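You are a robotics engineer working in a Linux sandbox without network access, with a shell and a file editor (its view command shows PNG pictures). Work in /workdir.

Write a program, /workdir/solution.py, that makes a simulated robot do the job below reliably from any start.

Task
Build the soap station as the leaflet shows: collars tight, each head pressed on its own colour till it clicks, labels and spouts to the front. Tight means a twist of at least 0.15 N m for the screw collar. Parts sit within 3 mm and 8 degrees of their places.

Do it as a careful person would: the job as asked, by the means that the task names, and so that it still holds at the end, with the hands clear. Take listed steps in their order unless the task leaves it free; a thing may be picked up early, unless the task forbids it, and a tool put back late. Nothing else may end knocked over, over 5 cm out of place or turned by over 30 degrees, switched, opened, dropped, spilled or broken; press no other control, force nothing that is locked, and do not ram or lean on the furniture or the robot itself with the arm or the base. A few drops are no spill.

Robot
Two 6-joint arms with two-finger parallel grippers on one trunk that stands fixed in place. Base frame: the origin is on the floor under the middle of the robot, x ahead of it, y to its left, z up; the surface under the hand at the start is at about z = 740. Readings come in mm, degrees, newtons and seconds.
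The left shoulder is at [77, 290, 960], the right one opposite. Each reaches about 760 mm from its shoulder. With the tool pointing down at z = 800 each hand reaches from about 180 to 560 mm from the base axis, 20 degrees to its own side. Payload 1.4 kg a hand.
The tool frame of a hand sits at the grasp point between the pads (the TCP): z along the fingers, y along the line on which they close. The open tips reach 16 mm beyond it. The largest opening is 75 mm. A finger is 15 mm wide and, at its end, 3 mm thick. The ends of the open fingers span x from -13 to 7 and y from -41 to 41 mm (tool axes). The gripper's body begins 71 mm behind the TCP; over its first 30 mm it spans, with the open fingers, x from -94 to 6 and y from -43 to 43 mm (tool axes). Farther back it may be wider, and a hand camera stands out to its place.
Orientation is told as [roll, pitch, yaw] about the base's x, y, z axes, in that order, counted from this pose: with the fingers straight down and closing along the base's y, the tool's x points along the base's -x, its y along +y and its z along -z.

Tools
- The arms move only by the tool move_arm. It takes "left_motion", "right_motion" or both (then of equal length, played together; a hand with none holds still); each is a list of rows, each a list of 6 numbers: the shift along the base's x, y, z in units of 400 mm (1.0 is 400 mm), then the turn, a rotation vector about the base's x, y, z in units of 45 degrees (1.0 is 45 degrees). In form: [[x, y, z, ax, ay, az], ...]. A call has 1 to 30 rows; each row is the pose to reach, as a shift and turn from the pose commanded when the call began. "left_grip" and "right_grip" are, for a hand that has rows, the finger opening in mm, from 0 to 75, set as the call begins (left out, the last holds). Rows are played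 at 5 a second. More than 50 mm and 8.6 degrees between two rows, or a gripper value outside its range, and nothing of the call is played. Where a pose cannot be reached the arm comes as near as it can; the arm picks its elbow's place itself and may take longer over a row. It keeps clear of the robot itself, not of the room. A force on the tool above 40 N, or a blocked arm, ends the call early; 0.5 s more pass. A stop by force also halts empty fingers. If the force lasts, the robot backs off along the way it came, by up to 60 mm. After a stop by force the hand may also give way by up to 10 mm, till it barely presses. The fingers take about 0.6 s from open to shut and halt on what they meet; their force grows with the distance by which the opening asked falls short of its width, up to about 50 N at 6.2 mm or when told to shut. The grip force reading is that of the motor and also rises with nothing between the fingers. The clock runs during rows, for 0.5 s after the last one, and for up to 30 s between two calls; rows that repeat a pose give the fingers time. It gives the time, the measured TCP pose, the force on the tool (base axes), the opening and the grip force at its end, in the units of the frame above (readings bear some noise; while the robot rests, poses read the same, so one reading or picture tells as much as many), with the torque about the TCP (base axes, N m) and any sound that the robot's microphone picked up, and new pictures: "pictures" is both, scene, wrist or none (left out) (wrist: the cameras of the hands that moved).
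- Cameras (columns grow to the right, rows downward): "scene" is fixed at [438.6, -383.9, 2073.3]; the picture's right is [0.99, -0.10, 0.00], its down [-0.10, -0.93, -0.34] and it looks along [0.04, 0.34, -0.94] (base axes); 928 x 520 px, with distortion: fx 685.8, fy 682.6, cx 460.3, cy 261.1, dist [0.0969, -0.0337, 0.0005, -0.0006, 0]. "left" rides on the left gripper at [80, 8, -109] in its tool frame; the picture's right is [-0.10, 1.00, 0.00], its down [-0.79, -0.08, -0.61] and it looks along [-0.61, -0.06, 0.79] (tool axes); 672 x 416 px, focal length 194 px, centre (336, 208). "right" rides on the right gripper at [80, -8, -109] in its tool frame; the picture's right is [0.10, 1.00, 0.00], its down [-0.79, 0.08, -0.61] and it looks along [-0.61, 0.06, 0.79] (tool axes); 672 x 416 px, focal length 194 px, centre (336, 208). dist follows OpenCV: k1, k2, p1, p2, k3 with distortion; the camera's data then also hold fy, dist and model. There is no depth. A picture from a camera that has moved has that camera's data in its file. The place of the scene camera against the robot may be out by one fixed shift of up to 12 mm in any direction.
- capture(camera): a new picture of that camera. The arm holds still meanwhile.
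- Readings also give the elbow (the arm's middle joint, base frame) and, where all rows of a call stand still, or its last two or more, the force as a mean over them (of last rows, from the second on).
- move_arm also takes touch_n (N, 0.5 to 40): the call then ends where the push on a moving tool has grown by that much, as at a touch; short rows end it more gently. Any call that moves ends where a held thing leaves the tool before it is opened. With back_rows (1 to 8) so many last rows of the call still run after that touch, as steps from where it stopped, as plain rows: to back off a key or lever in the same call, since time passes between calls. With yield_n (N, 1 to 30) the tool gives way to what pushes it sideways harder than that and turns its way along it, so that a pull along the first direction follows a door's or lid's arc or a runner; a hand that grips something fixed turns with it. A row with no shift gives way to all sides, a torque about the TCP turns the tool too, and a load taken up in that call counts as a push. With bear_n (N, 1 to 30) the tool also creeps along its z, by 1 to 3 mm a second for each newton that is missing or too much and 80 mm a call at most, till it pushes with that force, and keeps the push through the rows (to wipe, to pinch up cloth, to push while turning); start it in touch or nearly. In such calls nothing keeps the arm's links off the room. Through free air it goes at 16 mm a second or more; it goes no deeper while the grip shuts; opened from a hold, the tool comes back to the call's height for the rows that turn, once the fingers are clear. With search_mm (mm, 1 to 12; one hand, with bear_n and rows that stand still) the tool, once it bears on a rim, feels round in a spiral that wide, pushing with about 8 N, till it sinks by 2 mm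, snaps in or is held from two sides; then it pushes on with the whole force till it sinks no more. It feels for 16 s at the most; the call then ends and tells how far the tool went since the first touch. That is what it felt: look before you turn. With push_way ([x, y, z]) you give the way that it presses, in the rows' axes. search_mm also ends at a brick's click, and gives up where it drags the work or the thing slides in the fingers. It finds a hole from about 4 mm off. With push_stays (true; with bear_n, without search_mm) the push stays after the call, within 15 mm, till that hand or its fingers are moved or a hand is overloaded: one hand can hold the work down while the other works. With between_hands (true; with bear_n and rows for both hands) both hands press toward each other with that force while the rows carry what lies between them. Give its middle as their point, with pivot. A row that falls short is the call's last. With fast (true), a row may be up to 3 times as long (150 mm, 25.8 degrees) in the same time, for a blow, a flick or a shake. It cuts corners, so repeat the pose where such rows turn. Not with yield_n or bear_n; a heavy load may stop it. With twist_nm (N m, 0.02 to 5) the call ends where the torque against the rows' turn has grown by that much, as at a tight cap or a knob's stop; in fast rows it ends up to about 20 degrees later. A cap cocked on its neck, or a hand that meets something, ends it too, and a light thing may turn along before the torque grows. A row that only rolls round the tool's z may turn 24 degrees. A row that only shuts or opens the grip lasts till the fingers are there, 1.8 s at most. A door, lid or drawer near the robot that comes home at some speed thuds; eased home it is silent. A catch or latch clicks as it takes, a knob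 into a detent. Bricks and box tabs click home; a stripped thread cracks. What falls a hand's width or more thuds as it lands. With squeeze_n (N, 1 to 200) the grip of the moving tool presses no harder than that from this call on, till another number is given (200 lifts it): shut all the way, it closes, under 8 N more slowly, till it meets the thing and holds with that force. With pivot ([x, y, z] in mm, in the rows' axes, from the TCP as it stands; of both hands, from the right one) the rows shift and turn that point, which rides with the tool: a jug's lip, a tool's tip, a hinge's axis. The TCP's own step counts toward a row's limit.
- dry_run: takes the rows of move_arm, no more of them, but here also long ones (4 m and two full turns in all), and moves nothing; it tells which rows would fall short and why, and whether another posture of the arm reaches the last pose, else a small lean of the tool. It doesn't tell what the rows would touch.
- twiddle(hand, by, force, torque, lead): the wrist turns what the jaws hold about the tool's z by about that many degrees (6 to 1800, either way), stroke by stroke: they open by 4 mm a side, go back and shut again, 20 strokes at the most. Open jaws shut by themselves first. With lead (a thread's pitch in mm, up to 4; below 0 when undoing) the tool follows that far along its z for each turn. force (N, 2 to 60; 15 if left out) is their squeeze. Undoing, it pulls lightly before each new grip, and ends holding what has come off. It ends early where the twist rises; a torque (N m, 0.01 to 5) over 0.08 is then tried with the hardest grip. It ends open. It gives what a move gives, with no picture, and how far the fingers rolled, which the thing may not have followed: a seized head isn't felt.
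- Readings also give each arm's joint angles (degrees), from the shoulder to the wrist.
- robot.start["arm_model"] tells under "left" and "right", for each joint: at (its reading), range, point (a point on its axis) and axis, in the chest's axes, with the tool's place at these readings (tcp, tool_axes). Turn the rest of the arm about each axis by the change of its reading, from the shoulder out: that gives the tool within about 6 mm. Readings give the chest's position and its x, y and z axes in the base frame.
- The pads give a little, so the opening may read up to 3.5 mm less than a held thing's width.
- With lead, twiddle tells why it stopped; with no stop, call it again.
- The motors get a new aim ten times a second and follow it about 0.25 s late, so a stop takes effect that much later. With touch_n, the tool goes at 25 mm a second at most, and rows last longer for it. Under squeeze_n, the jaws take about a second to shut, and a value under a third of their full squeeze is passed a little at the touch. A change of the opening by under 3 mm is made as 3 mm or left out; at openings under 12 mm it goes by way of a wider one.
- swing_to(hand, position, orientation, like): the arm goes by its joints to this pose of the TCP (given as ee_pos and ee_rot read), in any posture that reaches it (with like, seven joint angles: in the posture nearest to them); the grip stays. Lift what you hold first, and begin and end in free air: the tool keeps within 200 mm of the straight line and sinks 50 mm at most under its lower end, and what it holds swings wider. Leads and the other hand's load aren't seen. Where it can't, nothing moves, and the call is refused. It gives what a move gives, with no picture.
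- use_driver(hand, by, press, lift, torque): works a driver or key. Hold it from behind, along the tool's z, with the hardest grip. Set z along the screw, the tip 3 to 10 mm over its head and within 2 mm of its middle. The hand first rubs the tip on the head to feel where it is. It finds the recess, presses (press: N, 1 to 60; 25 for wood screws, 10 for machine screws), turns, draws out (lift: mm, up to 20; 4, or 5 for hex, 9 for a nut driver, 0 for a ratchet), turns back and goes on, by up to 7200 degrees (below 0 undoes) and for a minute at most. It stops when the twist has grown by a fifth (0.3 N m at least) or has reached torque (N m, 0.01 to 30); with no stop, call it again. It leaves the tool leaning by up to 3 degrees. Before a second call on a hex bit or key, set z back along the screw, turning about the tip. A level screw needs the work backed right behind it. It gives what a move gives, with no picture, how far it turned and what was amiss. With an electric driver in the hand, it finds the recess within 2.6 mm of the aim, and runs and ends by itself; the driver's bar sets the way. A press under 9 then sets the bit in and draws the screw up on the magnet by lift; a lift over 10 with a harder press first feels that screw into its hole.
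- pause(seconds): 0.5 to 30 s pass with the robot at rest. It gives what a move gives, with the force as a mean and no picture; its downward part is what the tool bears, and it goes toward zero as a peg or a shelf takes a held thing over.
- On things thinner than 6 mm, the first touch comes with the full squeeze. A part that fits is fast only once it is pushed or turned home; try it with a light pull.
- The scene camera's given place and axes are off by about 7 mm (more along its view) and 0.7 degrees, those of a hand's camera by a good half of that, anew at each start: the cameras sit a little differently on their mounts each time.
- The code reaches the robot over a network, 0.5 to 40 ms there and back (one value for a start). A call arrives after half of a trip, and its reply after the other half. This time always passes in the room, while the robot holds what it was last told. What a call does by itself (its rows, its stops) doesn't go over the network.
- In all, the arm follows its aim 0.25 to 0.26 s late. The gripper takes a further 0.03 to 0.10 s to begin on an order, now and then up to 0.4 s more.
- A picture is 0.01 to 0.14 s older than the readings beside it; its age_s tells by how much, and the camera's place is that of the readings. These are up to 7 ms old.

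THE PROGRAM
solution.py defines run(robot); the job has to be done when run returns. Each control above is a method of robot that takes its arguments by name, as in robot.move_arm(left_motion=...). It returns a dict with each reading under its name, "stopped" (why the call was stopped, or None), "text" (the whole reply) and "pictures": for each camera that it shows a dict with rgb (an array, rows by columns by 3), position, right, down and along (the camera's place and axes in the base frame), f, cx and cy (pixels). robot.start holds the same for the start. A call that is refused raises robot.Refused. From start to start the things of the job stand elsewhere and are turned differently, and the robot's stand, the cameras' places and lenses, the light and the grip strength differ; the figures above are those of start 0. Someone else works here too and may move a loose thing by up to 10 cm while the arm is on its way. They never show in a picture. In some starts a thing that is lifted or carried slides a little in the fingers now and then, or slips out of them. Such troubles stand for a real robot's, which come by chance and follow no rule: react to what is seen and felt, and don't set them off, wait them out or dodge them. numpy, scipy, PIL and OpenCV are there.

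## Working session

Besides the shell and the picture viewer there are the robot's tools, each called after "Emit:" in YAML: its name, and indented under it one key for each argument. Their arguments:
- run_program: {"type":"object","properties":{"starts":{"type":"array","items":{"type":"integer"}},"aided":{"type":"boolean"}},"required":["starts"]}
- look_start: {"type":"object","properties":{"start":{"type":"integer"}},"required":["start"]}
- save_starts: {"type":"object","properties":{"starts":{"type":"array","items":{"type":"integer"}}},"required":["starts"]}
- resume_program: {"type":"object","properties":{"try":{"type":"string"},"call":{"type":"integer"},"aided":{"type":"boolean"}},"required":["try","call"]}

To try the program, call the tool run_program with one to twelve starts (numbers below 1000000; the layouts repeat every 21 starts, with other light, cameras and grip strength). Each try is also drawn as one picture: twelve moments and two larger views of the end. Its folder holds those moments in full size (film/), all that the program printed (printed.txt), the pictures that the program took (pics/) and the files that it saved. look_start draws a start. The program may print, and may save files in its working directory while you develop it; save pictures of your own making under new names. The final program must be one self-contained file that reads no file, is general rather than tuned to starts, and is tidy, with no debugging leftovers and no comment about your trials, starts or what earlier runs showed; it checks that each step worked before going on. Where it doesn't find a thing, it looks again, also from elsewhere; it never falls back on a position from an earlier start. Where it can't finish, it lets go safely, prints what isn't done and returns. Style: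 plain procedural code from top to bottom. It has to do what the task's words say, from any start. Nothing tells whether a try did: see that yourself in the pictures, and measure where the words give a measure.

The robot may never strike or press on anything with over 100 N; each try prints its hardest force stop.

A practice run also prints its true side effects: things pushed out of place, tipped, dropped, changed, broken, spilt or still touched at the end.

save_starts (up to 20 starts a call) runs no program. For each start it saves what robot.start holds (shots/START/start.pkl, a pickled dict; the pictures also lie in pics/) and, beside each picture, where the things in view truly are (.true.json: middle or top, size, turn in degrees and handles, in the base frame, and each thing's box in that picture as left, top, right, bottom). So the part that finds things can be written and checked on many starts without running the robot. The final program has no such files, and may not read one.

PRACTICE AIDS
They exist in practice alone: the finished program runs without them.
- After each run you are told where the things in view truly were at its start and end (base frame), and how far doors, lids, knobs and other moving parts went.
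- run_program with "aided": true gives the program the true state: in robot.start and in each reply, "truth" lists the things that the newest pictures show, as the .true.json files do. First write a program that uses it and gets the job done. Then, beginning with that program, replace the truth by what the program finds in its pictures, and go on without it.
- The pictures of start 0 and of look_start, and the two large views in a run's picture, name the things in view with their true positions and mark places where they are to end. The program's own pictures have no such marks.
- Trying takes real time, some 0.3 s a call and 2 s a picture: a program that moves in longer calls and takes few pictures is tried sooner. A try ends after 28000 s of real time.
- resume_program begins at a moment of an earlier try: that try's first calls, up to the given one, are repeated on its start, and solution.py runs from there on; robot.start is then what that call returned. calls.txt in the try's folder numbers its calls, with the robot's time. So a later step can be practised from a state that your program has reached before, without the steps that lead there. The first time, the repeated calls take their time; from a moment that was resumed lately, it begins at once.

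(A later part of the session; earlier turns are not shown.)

View /workdir/runs/065_start272/film.png

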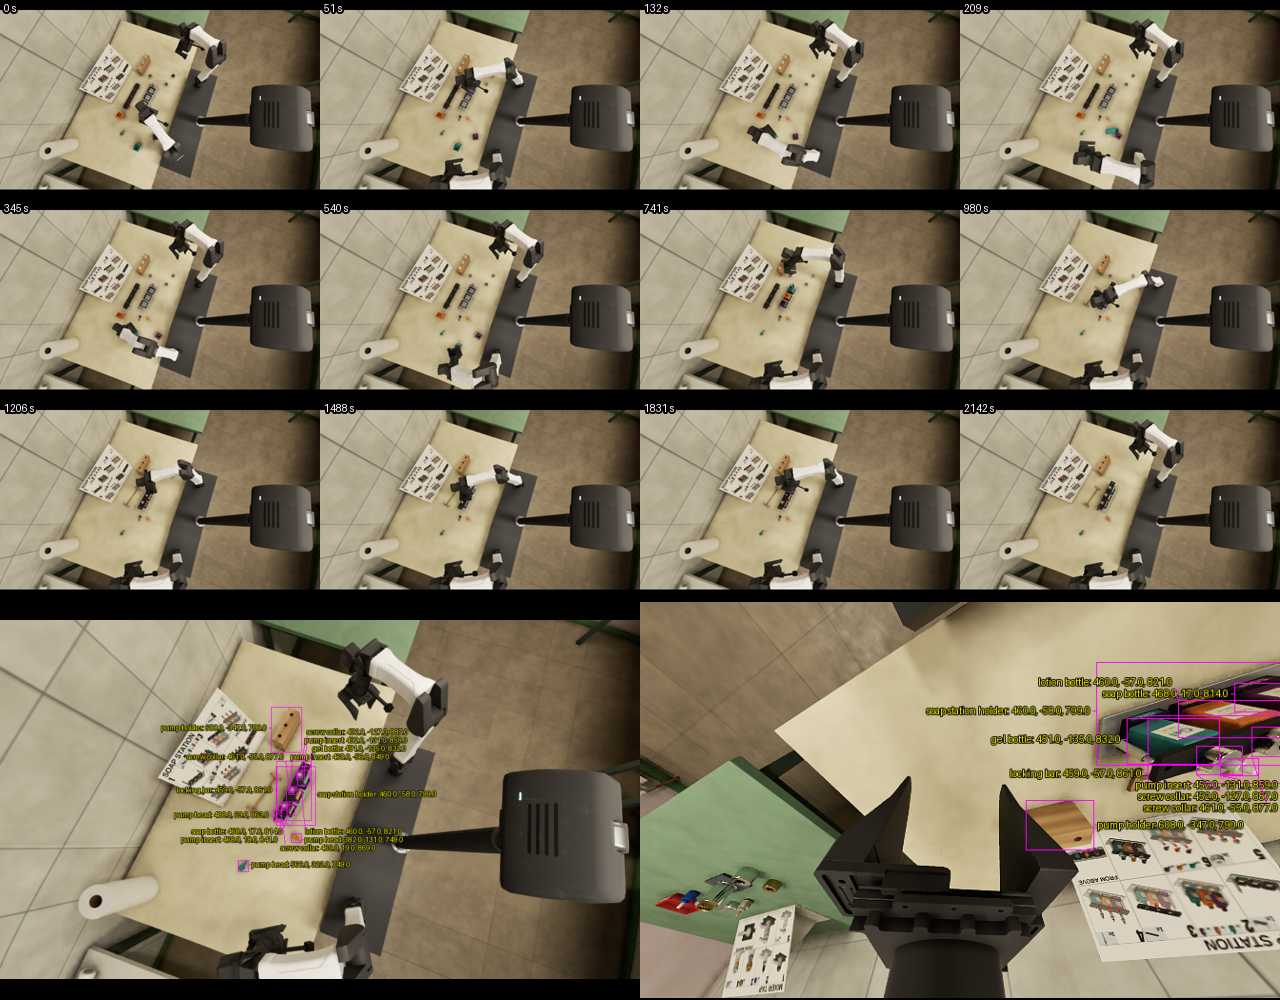

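```bash
cd /workdir; cat src/70_job.py
```

```text
# ---------------------------------------------------------------- taking and putting

SQUEEZE = dict(bottle=25, bar=50, insert=30, collar=35, head=50)
SEATS = dict(bottle=FLOOR, bar=BAR_SEAT, insert=FLOOR + NECK_TOP, collar=118.0, head=152.0)
LOWEST = dict(bottle=-1, bar=3, insert=-1, collar=8, head=0)           # how far a part is lowered, above its seat
FAR_ENOUGH = dict(bottle=8, bar=14, insert=12, collar=22, head=5)      # held back above this, it has not gone in
LOOSE = dict(collar=6.0, head=2.0)                                     # how high it rests until it is fastened


def lost(thing):
    """Forget where a thing is, with all that sits on it, and give the trouble to raise."""
    set_pose(THINGS[thing['base'] or thing['name']], None)
    return Trouble(f"the {thing['name']} is no longer where it was")


def take_stock(view, point):
    """Make sure that the things near a point have not been moved."""
    for thing in on_the_table():
        if math.dist(thing['pose'][:2, 3], point[:2]) < thing['size'] + 130 and is_gone(view, thing):
            raise lost(thing)


def check_label(view, thing):
    """Make sure that a view agrees with where a bottle's label is taken to be."""
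    votes = front_votes(thing, view)
    if votes[0] < votes.max() - 0.5:
        thing.update(base=None, seat=None, seen=True, votes=0)
        make_sure_of_front(thing, [view])
        raise Trouble(f"the label of the {thing['name']} is on another side")


def see_loose(view, thing, pose, doubt, slide=0):
    """Correct the pose of a thing that is to be taken. Gives the pose and the doubt that is left.

    Close up, without a slide, it may show too poorly for that and yet be there.
    """
    base = THINGS[thing['base'] or thing['name']]
    members = [(other, inverse(thing['seat']) @ seat) for other, seat in group(base)] if thing['base'] else group(base)
    result = fit_things(view, members, pose, doubt, slide=slide)
    if result['share'] < 0.25 and result['length'] > 40:
        result = fit_things(view, members, pose, doubt, slide=21, sway=(0.7, 4))
    if result['share'] > 0.25 and apart(result['pose'], thing['pose']) < 20:
        return result['pose'], result['doubt']
    if slide or looks_bare(view, thing):
        raise lost(thing)
    return pose, doubt


def see_held(view, slack=1, seated=False):
    """Correct the grasp by a picture: the thing may have sunk or swung between the fingers, a big one also shifted.

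    In its seat it shows poorly, and can't have gone far. Gives how far it has sunk.
    """
    arm, thing = ARMS[view['hand']], THINGS[view['held']]
    pose = camera(view) @ inverse(arm['grasp'] @ arm['mount'])
    pads = arm['grasp'] @ shift(z=8)
    swing = (6, 4, 8) if thing['kind'] == 'bar' and not seated else (0.5, 3, 0.5)
    doubt = (spread((*swing, 0.8, 0.4, 0.8), pads) + spread((0, 0, 3, 0, 0, 4), shift(*pads[:3, 3]))
             + spread((0, 0, 0, slack, 0, slack), pads) * (thing['size'] > 110))
    result = fit_thing(view, thing, doubt, pose, sway=(0, 0), slide=9)
    if result['share'] < 0.42 and result['length'] > 40 and thing['size'] > 60 and not seated:
        others = [fit_thing(view, thing, doubt, raised(pose @ pads @ turn('y', swung) @ inverse(pads), -sunk), sway=(0, 0), slide=9)
                  for sunk, swung in itertools.product((0, 10, 20, 30), (0, -10, 10, -22, 22))]
        best = max(others, key=lambda other: other['share'] * (other['length'] > 30))
        result = best if best['share'] > max(0.36, result['share'] + 0.1) else result
    if result['share'] < 0.3:
        return 0
    view['grasp'] = arm['grasp'] = inverse(arm['mount'] @ result['in_camera'])
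    return ((pose - result['pose']) @ pads)[2, 3]


def holds(hand):
    return JOB['reply'][hand + '_opening'] > 6


def shut(hand, thing, grip, squeeze):
    play(hand, [], grip=0, rest=6, squeeze_n=squeeze)
    if not (holds(hand) and grip['width'] * 0.7 - 3 < JOB['reply'][hand + '_opening'] < grip['width'] + 6):
        play(hand, [], grip=grip['opening'], rest=3)
        raise Trouble(f"the fingers missed the {thing['name']}")


def let_go(hand, rise):
    """Open the fingers and go up."""
    T = tool(hand)
    play(hand, [], grip=min(75, JOB['reply'][hand + '_opening'] + 12), rest=4)
    ARMS[hand].update(held=None, grasp=None)
    glide(hand, lifted(T, rise))


def comes_out(hand, T):
    """Lift the held thing to a pose; if it is caught on the way, go back down. Tells whether it came."""
    start = tool(hand)
    glide(hand, T, may_stop=True)
    if shortfall(hand, T)[5] < 13:
        return True
    glide(hand, start)
    return False


def take(hand, thing, grip):
    arm, lift = ARMS[hand], LIFT[thing['kind']]
    thing['tried'].append((hand, thing['pose'] @ grip['pose']))
    travel(hand, lifted(thing['pose'] @ grip['pose'], min(lift, 70)), grip['opening'])
    view = look(hand)
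    take_stock(view, thing['pose'][:3, 3])
    eye = inverse(thing['pose']) @ camera(view)
    pose, doubt = see_loose(view, thing, thing['pose'], on_table(thing['pose'], 4, 3) + spread((0.3, 0.3, 0.3, 1, 1, 1), eye)
                            + spread((0, 0, 0, 0, 0, 2), inverse(upright(thing['pose'], 0)) @ thing['pose']), slide=12)
    if thing['kind'] == 'bottle':
        check_label(view, thing)
    if thing['kind'] == 'bar' and len(thing['tried']) < 3 and ends_amiss(view, pose) > 13:
        raise lost(thing)
    for attempt in range(3):
        descend(hand, pose @ grip['pose'], 9)
        pose, doubt = see_loose(look(hand), thing, pose, doubt)
        miss = (inverse(pose @ grip['pose']) @ tool(hand))[:3, 3]
        if np.abs(miss).max() < 2.5:
            break
    if np.abs(miss).max() > 6:
        raise Trouble(f"the fingers do not get to the {thing['name']}")
    shut(hand, thing, grip, SQUEEZE[thing['kind']])
    miss = inverse(pose @ grip['pose']) @ tool(hand)
    arm.update(held=thing['name'], grasp=grip['held'] @ miss @ shift(y=-miss[1, 3]))
    thing.update(hand=hand, seen=False, pose=pose @ grip['pose'] @ inverse(grip['held']))
    if not comes_out(hand, lifted(tool(hand), lift)):
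        thing.update(hand=None, seen=True)
        let_go(hand, lift)
        raise Trouble(f"the {thing['name']} is caught")
    if not holds(hand):
        raise dropped(hand)
    if see_held(look(hand), 4 if grip['skew'] else 1) > 12:
        raise Trouble(f"the {thing['name']} has slid down in the fingers")


def lower(hand, T, start, end, run_up=12):
    """Go down towards a pose, from one height above it to another, until something holds the tool back."""
    descend(hand, raised(T, start), run_up)
    for height in np.linspace(start, end, math.ceil((start - end) / 4) + 1)[1:]:
        nudge(hand, raised(T, height))
        lag = -shortfall(hand, raised(T, height))[5]
        if lag > 4.5:
            nudge(hand, raised(T, height + lag - 1))
            return


def wiggle(hand, T):
    """Sway the tool while it bears lightly, for as long as that brings it down towards a pose."""
    before, level = math.inf, -shortfall(hand, T)[5]
    while level < before - 2:
        low = braced(hand, raised(T, max(0, level - 5)), 3)
        play(hand, [shift(*low[:3, 3]) @ shift(6 * math.cos(a), 6 * math.sin(a)) @ turn('z', 2 * math.sin(1.5 * a))
                    @ shift(*-low[:3, 3]) @ low for a in np.linspace(0, 4 * math.pi, 25)] + [low])
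        before, level = level, -shortfall(hand, T)[5]
    nudge(hand, raised(T, level - 1))


def beside(T, ahead, aside):
    """A level shift, ahead and aside as a tool with this pose points."""
    return shift(*moved(turn('z', yaw_of(T)), (ahead, aside, 0)))


def work_in(hand, T):
    """Lower the bar, whose holes have little play. While it is held back, lift it a little and come down again nearby."""
    start, run_up = ENTRY['bar'], 12
    for offset in ((0, 0), (-1.5, 0), (0, 1.5), (0, -1.5), (1.5, 0), (-2, 2), (-2, -2), (2, 2), (2, -2)):
        lower(hand, beside(T, *offset) @ T, start, LOWEST['bar'], run_up)
        if -shortfall(hand, T)[5] < 21:   # it is past the necks
            wiggle(hand, T)
        if -shortfall(hand, T)[5] < 11:
            break
        start, run_up = 3 - shortfall(hand, T)[5], 6


def feel_in(hand, T, start, end):
    """Lower an insert from one height above a pose to another. While it is held back, come down again nearby.

    Its distance from the camera is least sure. Gives the shift that let it in.
    """
    for offset in ((0, 0), (-4, 0), (4, 0), (0, -3), (0, 3), (-8, 0), (8, 0)):
        lower(hand, beside(T, *offset) @ T, start, end, 6)
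        if -shortfall(hand, T)[5] < end + 9:
            return beside(T, *offset)
        nudge(hand, raised(beside(T, *offset) @ T, start + 4))
    glide(hand, raised(T, HOVER['insert']))
    raise Trouble(f"the {ARMS[hand]['held']} does not go in")


def set_down(hand, pose):
    """Put the held thing down on its way, or back where it came from."""
    thing = THINGS[ARMS[hand]['held']]
    travel(hand, lifted(pose @ ARMS[hand]['grasp'], LIFT[thing['kind']]))
    see_held(look(hand))
    lower(hand, pose @ ARMS[hand]['grasp'], 10, -6)
    if apart(pose, thing['pose']) > 1:
        thing.update(base=None, seat=None)
    thing.update(hand=None, pose=pose, last=pose)
    let_go(hand, LIFT[thing['kind']])


def see_station(view, station=None, doubt=None):
    """Where the holder lies for this hand in this posture, and the doubt about it. An earlier result may be given."""
    holder = THINGS['holder']
    if station is not None:
        result = fit_things(view, group(holder), station, doubt, sway=(0.2, 1.2))
        if result['share'] > 0.2 or not looks_bare(view, holder):
            return result['pose'], result['doubt']
    for sway, slide in (((0.5, 2.5), 6), ((1.5, 6), 21)):
        result = fit_things(view, group(holder), holder['pose'], spread(np.full(6, 0.01)), sway=sway, slide=slide)
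        if result['share'] > 0.25 or result['length'] < 25:
            return result['pose'], result['doubt']
    raise lost(holder)


def see_place(view, station, seat):
    """Where a part is to go: the bottle and what is already on it have some play."""
    stack = [(thing, inverse(seat) @ place) for thing, place in group(THINGS['holder'])[1:]
             if thing['kind'] in ('bottle', 'collar') and abs(place[0, 3] - seat[0, 3]) < 10]
    if not stack:
        return station @ seat
    return fit_things(view, stack, station @ seat, spread((0.2, 0.2, 0.5, 0.6, 0.6, 0.1)), sway=(0, 0))['pose']


def viewpoints(hand, goal):
    """From where a seat is looked at, as shifts of the held part from its goal; the last is straight above it.

    The bar hides the holder unless it is held aside, and a hand that leans far has to draw back to see it.
    """
    arm = ARMS[hand]
    kind, T = THINGS[arm['held']]['kind'], goal @ arm['grasp']
    if kind == 'bar':
        return [shift(*goal[:3, 1] * aside) @ shift(z=height) for aside, height in ((-40, 42), (40, 42), (0, 35))
                if not aside or leeway(hand, shift(*goal[:3, 1] * aside) @ raised(T, height)) > 2]
    if kind != 'insert':
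        return [shift(z=HOVER[kind])]
    points, first = np.vstack([hand_points(hand, 13), load_points(hand)]), shift(z=HOVER[kind])
    for back in range(30, 151, 30):
        farther = shift(*-T[:2, 2] * back, HOVER[kind] + 5)
        if in_sight(hand, first @ T, moved(goal, (0, 0, -12))) or leeway(hand, farther @ T) < 3:
            break
        first = farther if clearance(arm_points(hand, farther @ T, points)) > 8 else first
    return [first, shift(z=45)]


def line_up(hand, seat):
    """Bring the held part over its seat by what the camera shows. Gives the pose that it is to have."""
    arm = ARMS[hand]
    kind = THINGS[arm['held']]['kind']
    station, doubt, goal = None, None, THINGS['holder']['pose'] @ seat
    for offset in viewpoints(hand, goal):
        if station is None:
            travel(hand, offset @ goal @ arm['grasp'])
        else:
            glide(hand, raised(goal @ arm['grasp'], HOVER[kind]))
            if kind == 'insert':
                goal = feel_in(hand, goal @ arm['grasp'], 97, 81) @ goal
            glide(hand, offset @ goal @ arm['grasp'])
        view = look(hand)
        see_held(view)
        station, doubt = see_station(view, station, doubt)
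        goal = station @ seat if kind == 'bar' else see_place(view, station, seat)
    glide(hand, offset @ goal @ arm['grasp'])
    return goal


def note_in_place(thing, seat):
    """Take a part to be in its seat, as yet unchecked and unfastened."""
    thing.update(hand=None, seen=False, fast=thing['kind'] not in LOOSE, clicked=False, turned=0, tried=[])
    set_seat(thing, THINGS['holder'], raised(seat, LOOSE.get(thing['kind'], 0)))


def put(hand, seat):
    """Lower the held part into or onto its place and let it go. If it is held back, try a little to each side."""
    arm = ARMS[hand]
    thing = THINGS[arm['held']]
    kind = thing['kind']
    for offset in ((0, 0), (2, 0), (-2, 0), (0, 0), (0, 2), (0, -2)):
        goal = line_up(hand, seat)
        if kind == 'bar':
            work_in(hand, goal @ arm['grasp'])
        elif kind == 'insert':
            feel_in(hand, goal @ arm['grasp'], ENTRY[kind], LOWEST[kind])
        else:
            goal = beside(goal @ arm['grasp'], *offset) @ goal
            lower(hand, goal @ arm['grasp'], ENTRY[kind], LOWEST[kind])
        see_held(look(hand), seated=True)
        ends = [(x, 0, 0) for x in ((-122, 122) if kind == 'bar' else (0,))]
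        height = moved(inverse(goal) @ tool(hand) @ inverse(arm['grasp']), ends)[:, 2].max()
        if height < FAR_ENOUGH[kind] or not comes_out(hand, raised(goal @ arm['grasp'], HOVER[kind])):
            note_in_place(thing, seat)
            let_go(hand, 70 if kind == 'bottle' else 50)
            return
    raise Trouble(f"the {thing['name']} does not go in")


def see_seated(view, thing, seat):
    """Where a seat is for this hand, and the turn and shift by which the part on it is off; None if that doesn't show."""
    goal = see_station(view)[0] @ seat
    tip = 1 if thing['kind'] in LOOSE else 2
    result = fit_thing(view, thing, spread((tip, tip, 5, 1, 1, 6)), goal @ inverse(seat) @ thing['seat'], sway=(0, 0), slide=12)
    return goal, untwist(inverse(goal) @ result['pose']) if result['share'] > 0.33 else None


def check(thing, seat):
    """Make sure that a part sits in its place, as far down as it should by now; if not, note where it is."""
    holder, hand, last = THINGS['holder'], min(SIDE, key=lambda hand: apart(tool(hand), thing['pose'])), None
    for view in itertools.chain([look(hand)], views_of(thing['pose'][:3, 3], count=3)):
        error = see_seated(view, thing, seat)[1]
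        if error is None:
            continue
        last, room = error, 3 if thing['fast'] else 3 + 3 * LOOSE[thing['kind']]
        if (np.abs(error[:2]).max() < 6 and np.hypot(*error[3:5]) < 3 and -4 < error[5] < room
                and (abs(error[2]) < 5 or not thing['fast'] or thing['kind'] in ('insert', 'collar'))):
            if thing['kind'] == 'bottle':
                check_label(view, thing)
            thing['seen'] = True
            return
    if thing['clicked'] or thing['turned']:
        thing.update(seen=True, fast=False)
    else:
        thing.update(base=None, seat=None, seen=True)
        set_pose(thing, None if last is None else holder['pose'] @ seat @ twist(last))
    raise Trouble(f"the {thing['name']} does not sit right")


# ---------------------------------------------------------------- fastening

def collar_grip(pose, yaw, lean):
    return shift(*pose[:3, 3]) @ grip_at((0, 0, 0), yaw, lean, 33, 0, 4.5)['pose']


def plan_strokes(thing):
    """The hand, the lean and the first and last yaw for the longest clockwise strokes on a collar."""
    best = None
    for hand, lean in itertools.product(SIDE, (0, 10, 20, 30, 40)):
        yaws = as_polar(hand, thing['pose'])[0] + np.arange(100, -101, -5)
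        points = hand_points(hand, 45)
        poses = [collar_grip(raised(thing['pose'], -LOOSE['collar']), yaw, lean) for yaw in yaws]
        fine = [min(leeway(hand, T), leeway(hand, raised(T, 50))) > 6
                and clearance(arm_points(hand, T, points), [thing['name']]) > 3.5 for T in poses]
        runs, count = ndimage.label(fine)
        for part in (yaws[runs == number + 1] for number in range(count)):
            merit = np.ptp(part) - 1.5 * lean - apart(tool(hand), thing['pose']) / 15
            if np.ptp(part) >= 30 and (best is None or merit > best[0]):
                best = merit, hand, lean, part[0], part[-1]
    if best is None:
        raise Stuck(f"the {thing['name']} can't be turned")
    return best[1:]


def tighten(thing, seat):
    """Screw a collar down, stroke by stroke, until the twist has risen well above what is asked."""
    def twist_now():
        return JOB['reply'][hand + '_torque'][2]

    hand, lean, first, last = plan_strokes(thing)
    travel(hand, raised(collar_grip(thing['pose'], first, lean), 42), 45)
    goal, error = see_seated(look(hand), thing, seat)
    pose = goal @ shift(*np.clip(thing['seat'][:3, 3] - seat[:3, 3] if error is None else error[3:], (-2, -2, 0), (2, 2, 8)))
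    descend(hand, collar_grip(pose, first, lean), 9)
    levels = []
    while thing['turned'] < 1800:
        shut(hand, thing, dict(width=33, opening=45), 50)
        yaw, careful = first, 0
        while yaw > last:
            step = min(4 if careful else 40, yaw - last)
            pose[2, 3] = max(goal[2, 3], pose[2, 3] - step * 3 / 360)
            poses = [raised(collar_grip(pose, yaw - step * share, lean), -3) for share in np.linspace(0, 1, int(step / 8) + 2)[1:]]
            stopped = play(hand, poses, may_stop=True, **({} if careful else dict(twist_nm=0.22)))
            reached = yaw + wrapped(as_polar(hand, tool(hand))[[0, 3]].sum() - yaw) if stopped else yaw - step
            thing['turned'], yaw = thing['turned'] + max(yaw - reached, 1), reached
            level = np.median(levels) if levels else 0.0
            if careful and twist_now() > level + 0.33:
                nudge(hand, collar_grip(pose, yaw + 6, lean))
                let_go(hand, 50)
                thing.update(seen=False, fast=True)
                set_seat(thing, THINGS['holder'], seat)
                return
            if stopped or twist_now() > level + 0.2:
                careful = 6
            elif not careful:
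                levels.append(twist_now())
            careful = max(0, careful - 1)
        play(hand, [], grip=45, rest=4)
        play(hand, [collar_grip(pose, yaw, lean) for yaw in np.linspace(last, first, int((first - last) / 8) + 2)])
    thing.update(base=None, seat=None)
    raise Trouble(f"the {thing['name']} does not get tight")


def push_down(hand, T):
    """Push down from a pose, ever harder, until there is a click. Tells whether there was one.

    A head does not click while it sits askew, so under a hard push it is rocked to and fro.
    """
    idle, push = JOB['reply'][hand + '_contact_force'][2], 0
    for depth in range(3, 70, 3):
        for rock in (0, 3, 6, 9, 3, -3, -6, -9, -3) if idle + push > 30 else (0,):
            rocked = T @ shift(z=8) @ turn('y', rock) @ shift(z=-8)
            stopped = nudge(hand, braced(hand, raised(rocked, -depth), push), may_stop=True)
            if 'snap' in str(JOB['reply'].get('heard')):
                return True
            if stopped or np.linalg.norm(shortfall(hand, rocked)[3:5]) > 14:
                return False
        push = JOB['reply'][hand + '_contact_force'][2] - idle
        push = push + 2 if push > 4 else 0
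    return False


def press(thing, seat):
    """Take hold of a head on its stem, turn its spout to the front and push until it clicks."""
    options = usable(thing, [thing['pose']], 'take')
    if not options:
        raise Stuck(f"the {thing['name']} can't be pressed")
    _, hand, number, _ = options[0]
    grip = GRIPS['head'][number]
    thing['tried'].append((hand, thing['pose'] @ grip['pose']))
    travel(hand, raised(thing['pose'] @ grip['pose'], LIFT['head']), grip['opening'])
    goal, error = see_seated(look(hand), thing, seat)
    if error is None:
        thing['seen'] = False
        raise Trouble(f"the {thing['name']} does not show on its stem")
    goal = goal @ shift(*error[3:])
    descend(hand, goal @ turn('z', error[2]) @ grip['pose'], 9)
    shut(hand, thing, grip, SQUEEZE['head'])
    T = goal @ grip['pose']
    nudge(hand, T)
    thing['clicked'] = thing['clicked'] or push_down(hand, T)
    glide(hand, raised(T, -3), 6)
    let_go(hand, 50)
    if not thing['clicked']:
        raise Trouble(f"the {thing['name']} does not click")
    thing.update(seen=False, fast=True)
    set_seat(thing, THINGS['holder'], seat)


# ---------------------------------------------------------------- the job

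def empty_hands():
    """Put back what a hand still holds, and open fingers that are shut on something that stays."""
    for hand, arm in ARMS.items():
        if arm['held'] and not holds(hand):
            raise dropped(hand)
        if arm['held']:
            set_down(hand, THINGS[arm['held']]['pose'])
        elif arm['shut']:
            let_go(hand, 50)


def leave_loads():
    """Where a thing can't be put back, lower it until it rests on something and let it go there."""
    for hand in (hand for hand, arm in ARMS.items() if arm['held']):
        T = tool(hand)
        glide(hand, raised(T, TABLE - moved(T, load_points(hand))[:, 2].min()), may_stop=True, touch_n=6)
        let_go(hand, 50)


def back_off():
    """Take empty hands straight up from between the things."""
    for hand, arm in ARMS.items():
        T = tool(hand)
        rises = [rise for rise in (60, 40, 20) if leeway(hand, lifted(T, rise)) > 0 and T[2, 3] + rise < TABLE + 230]
        if rises and not arm['held'] and not arm['shut']:
            glide(hand, lifted(T, rises[0]), may_stop=True)


def recover(kind, seat, bumped):
    """Empty the hands, and look round after a bump or a loss. A part let go right over its seat may well have gone in."""
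    empty_hands()
    for thing in on_the_table():
        if (thing['kind'] == kind and not thing['seen']
                and math.dist(thing['last'][:2, 3], (THINGS['holder']['last'] @ seat)[:2, 3]) < 15):
            note_in_place(thing, seat)
    if bumped or any(thing['pose'] is None for thing in on_the_table()):
        look_round()


def part_at(kind, x):
    """The part of this kind that is in or on the pocket at x, or None."""
    return next((thing for thing, seat in group(THINGS['holder']) if thing['kind'] == kind and abs(seat[0, 3] - x) < 1), None)


def bring(kind, colour, seat):
    """Carry a fitting part to a seat on the holder, or first to a better place, or else make room round it.

    Parts that are alike are shared out so that each empty pocket gets a handy one.
    """
    holder = THINGS['holder']
    parts = [thing for thing in THINGS.values()
             if thing['kind'] == kind and thing['base'] != 'holder' and thing['colour'] in (None, colour)]
    seats = [seat] + [shift(x, 0, seat[2, 3]) for x in (-PITCH, 0, PITCH) if x != seat[0, 3] and not part_at(kind, x)]
    plans = [[plan_carry(thing, holder['pose'] @ place) for thing in parts] for place in seats[:len(parts)]]
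    costs = np.array([[plan['cost'] + 8 * ('relay' in plan) if plan else 1000.0 for plan in row] for row in plans])
    costs[0] *= 1.01
    number = linear_sum_assignment(costs)[1][0]
    choice = (parts[number], plans[0][number]) if plans[0][number] else plan_clearing(parts[number])
    if choice is None:
        raise Trouble(f'no {kind} for the {colour} pocket can be brought')
    thing, plan = choice
    thing['pose'] = plan['start']
    take(plan['hand'], thing, plan['grip'])
    if 'relay' not in plan:
        put(plan['hand'], inverse(holder['pose']) @ plan['goal'])
        return
    set_down(plan['hand'], plan['goal'])
    if front_in_doubt(thing):
        make_sure_of_front(thing, [look(plan['hand'])])


def fit_part(kind, colour, x):
    """Bring, check and fasten one part, and deal with what goes wrong on the way. Tells whether it is done."""
    seat, troubles, bumped = shift(x, 0, SEATS[kind]), 0, False
    for step in range(14):
        try:
            recover(kind, seat, bumped)
            bumped = False
            thing = part_at(kind, x)
            if thing is None:
                bring(kind, colour, seat)
            elif not thing['seen']:
                check(thing, upright(thing['seat'], SEATS[kind]))
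            elif not thing['fast']:
                (tighten if kind == 'collar' else press)(thing, upright(thing['seat'], SEATS[kind]))
            else:
                return True
        except Trouble as trouble:
            print(f'Trouble: {trouble}')
            troubles, bumped = troubles + 1, bool(JOB['reply']['stopped'])
            back_off()
            if troubles == 4:
                break
    return False


def assemble():
    """Do the leaflet's steps in their order, the farthest pocket first. At the end of a step its parts are gone over again."""
    pockets = sorted(zip(COLOURS, (-PITCH, 0, PITCH)),
                     key=lambda pocket: -np.linalg.norm(moved(THINGS['holder']['pose'], (pocket[1], 0, 0))))
    for kind in SEATS:
        places = [('middle', 0)] if kind == 'bar' else pockets
        for colour, x in places:
            fit_part(kind, colour, x)
        for thing, _ in group(THINGS['holder']):
            thing['seen'] = thing['seen'] and thing['kind'] != kind
        left = [colour for colour, x in places if not fit_part(kind, colour, x)]
        if left:
            raise Stuck(f'the {kind} for the {left[0]} pocket could not be fitted')


def run(robot):
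    begin(robot)
    try:
        survey()
        assemble()
    except (Trouble, Stuck) as reason:
        print(f'Not done: {reason}, and the steps after it are left')
    for step in (empty_hands, leave_loads, lambda: park('left'), lambda: park('right')):
        try:
            step()
        except Trouble as trouble:
            print(f'Not done: {trouble}')
```

Emit:
save_starts:
  starts: [272]

```text
shots/272: start.pkl, pics/000_scene.true.json, pics/000_right.true.json, pics/000_left.true.json
```

```bash
cd /workdir && R=runs/065_start272; wc -l $R/calls.txt; sed -n 1,5p $R/calls.txt | cut -c1-250; grep -n -i "stop\|force" $R/calls.txt | cut -c1-220 | head -50; ls $R/pics | grep png | tr '\n' ' '; cat src/50_motion.py
```

```text
1347 runs/065_start272/calls.txt
1 3.1 s move_arm
2 5.6 s move_arm
3 6.7 s pause
4 6.7 s capture
5 9.0 s move_arm
000_left.png 000_right.png 000_scene.png 005_left.png 008_left.png 012_left.png 016_left.png 019_left.png 023_left.png 027_left.png 031_left.png 034_left.png 038_right.png 041_right.png 045_right.png 049_right.png 052_right.png 056_right.png 060_right.png 063_right.png 067_right.png 071_left.png 079_left.png 084_left.png 088_left.png 1004_right.png 1007_right.png 1009_right.png 1011_right.png 1015_left.png 1022_left.png 1026_left.png 1030_left.png 1044_left.png 1048_left.png 1051_left.png 1067_left.png 106_left.png 1070_left.png 1073_left.png 1076_left.png 1079_left.png 1082_left.png 1085_left.png 1088_left.png 1092_left.png 1095_right.png 1098_right.png 1101_right.png 1104_right.png 1107_right.png 1110_right.png 1113_right.png 1116_right.png 1119_right.png 1122_right.png 1127_left.png 1131_left.png 1134_left.png 1137_left.png 1145_left.png 1149_left.png 114_left.png 1152_left.png 1155_left.png 1171_left.png 1174_left.png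 1177_left.png 1180_left.png 1183_left.png 1186_left.png 1189_left.png 118_left.png 1192_left.png 1195_left.png 1198_right.png 1201_right.png 1205_right.png 1208_right.png 1211_right.png 1214_right.png 1217_right.png 1220_right.png 1223_right.png 1226_right.png 1231_left.png 1235_left.png 1238_left.png 1243_left.png 1250_left.png 1254_left.png 1258_left.png 125_left.png 1270_left.png 1274_left.png 1286_left.png 1290_left.png 129_left.png 1303_left.png 1307_left.png 1320_left.png 1324_left.png 132_left.png 1337_left.png 1341_left.png 1355_left.png 1359_left.png 136_left.png 1374_left.png 1381_left.png 1385_left.png 1388_left.png 139_left.png 142_left.png 146_left.png 149_left.png 152_left.png 156_right.png 159_right.png 162_right.png 167_right.png 170_right.png 173_right.png 177_right.png 180_right.png 183_right.png 187_left.png 191_left.png 196_left.png 199_left.png 204_left.png 211_left.png 216_left.png 219_left.png 235_left.png 240_left.png 243_left.png 246_left.png 249_left.png 253_left.png 256_left.png 259_left.png 262_left.png 265_left.png 269_right.png 272_right.png 275_right.png 278_right.png 281_right.png 284_right.png 288_right.png 291_right.png 294_right.png 298_left.png 303_left.png 307_left.png 311_left.png 315_left.png 322_left.png 326_left.png 330_left.png 346_left.png 354_left.png 358_left.png 362_left.png 379_left.png 383_left.png 388_left.png 396_left.png 400_left.png 404_left.png 421_left.png 425_left.png 429_left.png 436_left.png 441_left.png 445_left.png 458_left.png 462_left.png 479_left.png 483_left.png 485_left.png 487_left.png 489_left.png 496_right.png 503_right.png 507_right.png 510_right.png 527_right.png 534_right.png 538_right.png 541_right.png 545_right.png 549_right.png 568_right.png 572_right.png 574_right.png 578_right.png 585_right.png 589_right.png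 592_right.png 604_right.png 621_right.png 625_right.png 628_right.png 635_right.png 639_right.png 643_right.png 655_right.png 671_right.png 675_right.png 678_right.png 686_right.png 690_right.png 693_right.png 705_right.png 721_right.png 725_right.png 727_right.png 730_right.png 732_right.png 738_right.png 745_right.png 749_right.png 752_right.png 768_right.png 772_right.png 775_right.png 820_right.png 824_right.png 831_right.png 835_right.png 839_right.png 854_right.png 858_right.png 861_right.png 918_right.png 922_right.png 930_right.png 934_right.png 937_right.png 952_right.png 956_right.png 959_right.png # ---------------------------------------------------------------- keeping clear

def hand_points(hand, opening):
    return np.vstack([PALM_SKINS[hand]] + [FINGER_SKINS[side] + (0, side * opening / 2, 0) for side in (-1, 1)])


def arm_points(hand, T, points):
    """Points in the room, for the tool at this pose: first the given ones, in its axes, then some on the wrist and forearm."""
    q = joints_for(hand, T)[0] + ARMS[hand]['errors'][:6]
    wrist = T @ inverse(from_wrist(hand, q))
    return np.vstack([moved(T, points), moved(wrist, WRIST_SKIN), moved(wrist @ shift(-74) @ turn('y', -q[3]), FOREARM_SKIN)])


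def gap_to(points, pose, bulk):
    """The least distance from points to a bulk at this pose; below zero they are inside."""
    local = moved(inverse(pose), points)
    least = np.inf
    for x, y, length, width, radius, bottom, top in bulk:
        u, v = np.abs(local[:, 0] - x) - length + radius, np.abs(local[:, 1] - y) - width + radius
        level = np.hypot(np.maximum(u, 0), np.maximum(v, 0)) + np.minimum(np.maximum(u, v), 0) - radius
        height = np.maximum(bottom - local[:, 2], local[:, 2] - top)
        outside = np.hypot(np.maximum(level, 0), np.maximum(height, 0))
        least = min(least, (outside + np.minimum(np.maximum(level, height), 0)).min())
    return least


def clearance(points, without=()):
    """The least distance from points in the room to the things; 40 at the most."""
    low, high, least = points.min(0), points.max(0), 40.0
    for name, thing in THINGS.items():
        if name not in without and thing['hand'] is None and thing['pose'] is not None:
            place = thing['pose'][:3, 3]
            if math.hypot(*np.maximum(np.maximum(low - place, place - high), 0)) < thing['size'] + least:
                least = min(least, gap_to(points, thing['pose'], BULK[thing['kind']]))
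    return least


def as_polar(hand, T):
    """A tool pose as azimuth and distance from the shoulder, height, yaw from the azimuth, lean and the closing line's slope."""
    x, y = T[:2, 3] - shoulder(hand)[:2, 3]
    azimuth = math.degrees(math.atan2(y, x))
    return np.array([azimuth, math.hypot(x, y), T[2, 3], wrapped(yaw_of(T) - azimuth),
                     math.degrees(math.atan2(-T[2, 0], -T[2, 2])), math.degrees(math.asin(np.clip(T[2, 1], -1, 1)))])


def from_polar(hand, polar):
    azimuth, distance, z, yaw, lean, slope = polar
    x, y = moved(shoulder(hand) @ turn('z', azimuth), (distance, 0, 0))[:2]
    return shift(x, y, z) @ turn('z', azimuth + yaw) @ turn('x', slope) @ aim((0, 0, 0), 0, lean)


def polar_line(hand, a, b):
    """Poses from a to b, both polar, about 20 mm or 4 degrees apart."""
    change = b - a
    length = np.linalg.norm([math.radians(change[0]) * max(a[1], b[1]), change[1], change[2]])
    count = max(1, math.ceil(max(length / 20, np.abs([change[0] + change[3], *change[4:]]).sum() / 4)))
    return [from_polar(hand, a + change * (i + 1) / count) for i in range(count)]


def route(hand, start, goal, opening, load=None, level=False):
    """Poses that lead from start to goal within reach and clear of everything, or None.

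    The load is points on what the hand holds; with level, it is not tipped on the way.
    Where it can, the way leads high, above anything that may have been put on the table unseen,
    and well inside the arm's range.
    """
    points = hand_points(hand, opening) if load is None else np.vstack([hand_points(hand, opening), load])

    def room(T):
        """The clearance at a pose, and the height above the table."""
        there = arm_points(hand, T, points)
        return min(clearance(there), there[:, 2].min() - TABLE), there[:, 2].min() - TABLE

    def passable(T, high):
        """Near either end, less is asked: no more than there is at that end."""
        wanted = np.min([(2 + 6 * high, 18, 130 * high)]
                        + [np.add(there, (0.04 * high * max(0, apart(T, end) - 40) - 1, 0.15 * max(0, apart(T, end) - 20) - 1.5,
                                          max(0, math.dist(T[:2, 3], end[:2, 3]) - 15) - 2)) for end, *there in ends], axis=0)
        return leeway(hand, T) > wanted[0] and np.greater(room(T), wanted[1:]).all()

    def free(p, q, high=False):
        poses = polar_line(hand, p, q)
        return all(passable(T, high) for T in poses[::-4] + poses)

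    def over(high):
        """A way up, across and down again."""
        for height, distance in itertools.product(np.arange(min(a[2], b[2]), 1060, 30), (800, 600, 530, 450)):
            way = [a] + [np.r_[end[0], min(end[1], distance), max(end[2], height), end[3:]] for end in (a, b)] + [b]
            if all(free(way[i], way[i + 1], high) for i in (1, 0, 2)):
                return way
        return None

    def grow(tree, target):
        """Add a branch towards the target to a list of (polar pose, way to it)."""
        node, way = min(tree, key=lambda item: np.linalg.norm((item[0] - target) * weights))
        share = min(1.0, 120 / (np.linalg.norm((target - node) * weights) + 1e-6))
        new = node + (target - node) * share
        if free(node, new):
            tree.append((new, way + [new]))
            return share == 1 or grow(tree, target)
        return False

    def roundabout():
        """A way found by growing trees from both ends until they meet."""
        low = np.r_[min(a[0], b[0]) - 35, 200, 800, -140, np.minimum(a, b)[4:] - (0 if level else 20, 0)]
        top = np.r_[max(a[0], b[0]) + 35, 680, 1090, 140, np.maximum(a, b)[4:] + (0 if level else 25, 0)]
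        trees, chance = ([(a, [a])], [(b, [b])]), np.random.default_rng(0)
        for attempt in range(700):
            this, other = trees[attempt % 2], trees[1 - attempt % 2]
            size = len(this)
            target = chance.uniform(low, top)
            if attempt % 3 == 0:
                target = this[0][0] + (target - this[0][0]) * chance.random(6) / 2
            grow(this, np.minimum(target, (np.inf,) * 4 + (95, np.inf)))
            if len(this) > size and grow(other, this[-1][0]):
                return trees[0][-1][1] + trees[1][-1][1][-2::-1]
        return None

    ends = [(end, leeway(hand, end), *room(end)) for end in (start, goal)]
    a, b, weights = as_polar(hand, start), as_polar(hand, goal), np.array([7, 1, 1, 2, 3.5, 3.5])
    high_way = [a, b] if free(a, b, True) else over(True)
    way = high_way or over(False) or roundabout()
    if way is None:
        return None
    poses, at = [], 0
    while at < len(way) - 1:
        to = next(i for i in range(len(way) - 1, at, -1) if i == at + 1 or free(way[at], way[i], bool(high_way)))
        poses, at = poses + polar_line(hand, way[at], way[to]), to
    return poses


# ---------------------------------------------------------------- moving

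PARKING = (30, 260, 1000, 0, 0)
WRIST_STIFFNESS = 240.0   # N mm for each degree


def as_row(start, T):
    return np.r_[(T[:3, 3] - start[:3, 3]) / 400, untwist(T @ inverse(start))[:3] / 45]


def command_for(hand, T):
    """The pose to command so that the tool truly comes to this one."""
    command = shoulder(hand) @ forward(hand, joints_for(hand, T)[0])
    trim = ARMS[hand]['trim']
    return shift(*command[:3, 3]) @ twist(trim) @ shift(*-command[:3, 3]) @ command


def play(hand, poses, grip=None, rest=0, **options):
    """Move the tool through these poses, then rest for some rows."""
    commands = [command_for(hand, T) for T in poses]
    if grip is not None:
        options[hand + '_grip'], ARMS[hand]['shut'] = float(grip), grip == 0
    return send(hand, commands + (commands[-1:] or [ARMS[hand]['command']]) * rest, **options)


def in_steps(commands):
    """The poses after the first, with more between them where a step is too long for one row."""
    steps = []
    for before, command in zip(commands, commands[1:]):
        row = as_row(before, command)
        count = max(1, math.ceil(max(np.linalg.norm(row[:3]) * 400 / 45, np.linalg.norm(row[3:]) * 45 / 8.2)))
        steps += [shift(*(before[:3, 3] + row[:3] * 400 * share)) @ twist(np.r_[row[3:] * 45 * share, 0, 0, 0])
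                  @ shift(*-before[:3, 3]) @ before for share in np.arange(1, count + 1) / count]
    return steps


def dropped(hand):
    """Note that a hand no longer holds its thing, and give the trouble to raise."""
    thing = THINGS[ARMS[hand]['held']]
    thing.update(hand=None, base=None, seat=None, pose=None, last=tool(hand) @ inverse(ARMS[hand]['grasp']))
    ARMS[hand].update(held=None, grasp=None)
    return Trouble(f"the {thing['name']} slipped out of the fingers")


def send(hand, commands, may_stop=False, **options):
    """Give the arm rows for these commanded poses. Gives why it stopped, if it may, or None."""
    arm = ARMS[hand]
    while commands:
        commands = in_steps([arm['command']] + commands)
        rows = [as_row(arm['command'], command) for command in commands[:30]]
        rows = list(itertools.takewhile(lambda row: np.linalg.norm(row[3:]) < 3.7, rows))
        try:
            reply = JOB['reply'] = JOB['robot'].move_arm(**{hand + '_motion': [row.tolist() for row in rows]}, **options)
        except JOB['robot'].Refused as refusal:
            raise Trouble(f'a move of the {hand} hand was refused: {refusal}') from None
        arm['command'], commands = commands[len(rows) - 1], commands[len(rows):]
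        if reply['stopped'] or 'out of reach' in reply['text']:
            arm['command'], arm['trim'] = read_pose(hand), np.zeros(6)
        if arm['held'] and 'left the tool' in str(reply['stopped']):
            raise dropped(hand)
        if reply['stopped'] and not may_stop:
            raise Trouble(f"the {hand} hand was stopped: {reply['stopped']}")
        if reply['stopped']:
            return reply['stopped']
    return None


def meets_body(hand, poses):
    """Ask the robot whether its own body is in the way of these poses, which lead on from where the tool is."""
    some = poses[::-math.ceil(len(poses) / 30)][::-1]
    rows = [as_row(ARMS[hand]['command'], command_for(hand, T)).tolist() for T in some]
    try:
        return "robot's body" in JOB['robot'].dry_run(**{hand + '_motion': rows})['text']
    except JOB['robot'].Refused:
        return False


def glide(hand, T, speed=12.0, **options):
    """Move straight to a pose, gently at both ends, at about this many mm a row."""
    arm = ARMS[hand]
    start = true_pose(hand, backward(hand, inverse(shoulder(hand)) @ arm['command'])[0], arm['errors'])
    start = shift(*start[:3, 3]) @ inverse(twist(arm['trim'])) @ shift(*-start[:3, 3]) @ start
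    change = untwist(inverse(start) @ T)
    bend = np.abs(joints_for(hand, T)[0] - joints_for(hand, start)[0]).max()
    count = 3 + int(max(np.linalg.norm(change[3:]), 3 * np.linalg.norm(change[:3]), 2.5 * bend) / speed)
    return play(hand, [start @ twist(change * (1 - math.cos(math.pi * (i + 1) / count)) / 2) for i in range(count)], **options)


def shortfall(hand, T):
    """The turn and shift, in the room's axes, that the tool lacks to this pose."""
    row = as_row(tool(hand), T)
    return np.r_[row[3:] * 45, row[:3] * 400]


def nudge(hand, T, **options):
    """A short, gentle move."""
    before = ARMS[hand]['command']
    change = untwist(inverse(before) @ command_for(hand, T))
    return send(hand, [before @ twist(change * share) for share in (0.15, 0.5, 0.85, 1)], **options)


def steer(hand, T):
    """Make up for what the soft joints fall short of this pose, in the moves to come."""
    limit = np.repeat((3.0, 12.0), 3)
    ARMS[hand]['trim'] = np.clip(ARMS[hand]['trim'] + shortfall(hand, T) * (0.3, 0.3, 0.3, 0.5, 0.5, 0.3), -limit, limit)


def braced(hand, T, push):
    """The pose to aim at so that the soft wrist gives way to this one when the tool pushes down."""
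    q = joints_for(hand, T)[0]
    levers = np.array([(forward(hand, q + step) - forward(hand, q))[2, 3] for step in np.eye(6)[3:]]) / math.radians(1)
    return true_pose(hand, q - np.r_[0, 0, 0, push * levers / WRIST_STIFFNESS], ARMS[hand]['errors'])


def descend(hand, T, start=12):
    """Come down to this pose in short, even steps, steering on the way, so that friction keeps its direction."""
    glide(hand, raised(T, start + 3), 8)
    nudge(hand, raised(T, start))
    for height in range(start, 0, -3):
        steer(hand, raised(T, height))
        nudge(hand, raised(T, height - 3))


def load_points(hand):
    """Points on what the hand holds, in the tool's axes."""
    arm = ARMS[hand]
    return moved(inverse(arm['grasp']), THINGS[arm['held']]['skin']) if arm['held'] else None


def post(hand, azimuth, distance, z, yaw, lean):
    """A pose given for the left hand, or its mirror image for the right one."""
    return from_polar(hand, (azimuth * SIDE[hand], distance, z, yaw * SIDE[hand], lean, 0))


def paced(hand, poses):
    """Cut a line of close poses into legs, with a pose for each row: no joint turns fast, and each leg's ends are gentle."""
    joints = np.array([joints_for(hand, T)[0] for T in poses])
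    due = np.r_[0, np.cumsum(np.maximum(np.abs(np.diff(joints, axis=0)).max(1) / 8, 0.5))]
    legs = math.ceil(due[-1] / 18)
    rows = np.arange(int(due[-1] / legs) + 4)
    gone = np.cumsum(np.minimum(1, np.minimum((rows + 1) / 2, (len(rows) - rows) / 5)))
    along = interp1d(due / due[-1], joints, axis=0)
    return [[true_pose(hand, q, ARMS[hand]['errors']) for q in along((leg + gone / gone[-1]) / legs)] for leg in range(legs)]


def travel(hand, goal, grip=None, alone=True):
    """Go to a pose round whatever is in the way, with the other hand parked."""
    if alone:
        park('left' if hand == 'right' else 'right')
    arm = ARMS[hand]
    opening = max(JOB['reply'][hand + '_opening'], grip or 0)
    level = bool(arm['held']) and THINGS[arm['held']]['kind'] in ('bottle', 'bar')
    poses = route(hand, tool(hand), goal, opening, load_points(hand), level)
    if poses is None:
        raise Trouble(f'the {hand} hand has no free way')
    arm['trim'] = np.zeros(6)
    stopped = any(play(hand, leg, grip, may_stop=True) for leg in paced(hand, [tool(hand)] + poses))
    if apart(tool(hand), goal) > (15 if stopped else 30):
        raise Trouble(f'the {hand} hand does not get to its place')


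def park(hand):
    if apart(tool(hand), post(hand, *PARKING)) > 40:
        travel(hand, post(hand, *PARKING), alone=False)


def look(hand):
    """A view from a hand's camera, once the arm has stopped swinging."""
    for _ in range(5):
        before, JOB['reply'] = read_pose(hand), JOB['robot'].pause(seconds=0.5)
        if apart(before, read_pose(hand)) < 1.2:
            break
    return make_view(hand, JOB['robot'].capture(camera=hand)['pictures'][hand])


def in_sight(hand, T, point):
    """Whether a point is within the camera's picture with the tool at this pose."""
    view = make_view(hand, JOB['robot'].start['pictures'][hand])
    return in_picture(view, moved(inverse(T @ ARMS[hand]['mount']), point))


def begin(robot):
    JOB.update(robot=robot, reply=robot.start)
    THINGS.clear()
    add_thing('stand', 'stand', np.eye(4))
    for hand in SIDE:
        picture = robot.start['pictures'][hand]
        eye = shift(*picture['position'])
        eye[:3, :3] = Rotation.from_matrix(np.array([picture['right'], picture['down'], picture['along']]).T).as_matrix()
        ARMS[hand] = dict(mount=inverse(read_pose(hand)) @ eye, command=read_pose(hand), trim=np.zeros(6),
                          held=None, grasp=None, shut=False)
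        set_errors(hand, np.zeros(18))
```

```bash
cd /workdir && R=runs/065_start272/pics; cat dev/m.py | head -20; python dev/m.py tmp/a.png 4 0.6 $(for n in 705 721 725 738 749 772 775 820 824 839 858 861 918 922 937 956 959 1004 1007 1009; do ls $R/$(printf %03d $n)_*.png; done)
```

```text
#!/usr/bin/env python3
"montage: m.py out cols scale files..."
import sys,cv2,numpy as np,os
def montage(ims,cols,out,scale=1,labels=None):
    ims=[cv2.resize(i,None,fx=scale,fy=scale,interpolation=cv2.INTER_CUBIC if scale>1 else cv2.INTER_AREA) if scale!=1 else i.copy() for i in ims]
    H=max(i.shape[0] for i in ims);W=max(i.shape[1] for i in ims)
    rows=-(-len(ims)//cols);M=np.zeros((rows*H,cols*W,3),np.uint8)
    for k,i in enumerate(ims):
        if labels: cv2.putText(i,str(labels[k]),(4,18),0,.55,(0,0,255),2)
        M[k//cols*H:k//cols*H+i.shape[0],k%cols*W:k%cols*W+i.shape[1]]=i
    cv2.imwrite(out,M)
if __name__=='__main__':
    f=sys.argv[4:]
    montage([cv2.imread(x) for x in f],int(sys.argv[2]),sys.argv[1],float(sys.argv[3]),[os.path.basename(x)[:-4] for x in f])
def plot(series,title,xr,yr,size=(420,300)):
    W,H=size;im=np.full((H,W,3),255,np.uint8)
    P=lambda x,y:(int((x-xr[0])/(xr[1]-xr[0])*W),int(H-(y-yr[0])/(yr[1]-yr[0])*H))
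    for k in np.linspace(*yr,9): cv2.line(im,P(xr[0],k),P(xr[1],k),(220,220,220));cv2.putText(im,f'{k:.2f}',P(xr[0],k),0,.35,(0,0,0))
    for k in np.linspace(*xr,9): cv2.line(im,P(k,yr[0]),P(k,yr[1]),(220,220,220));cv2.putText(im,f'{k:.1f}',(P(k,0)[0],H-3),0,.35,(0,0,0))
    for xs,ys,c in series:
```

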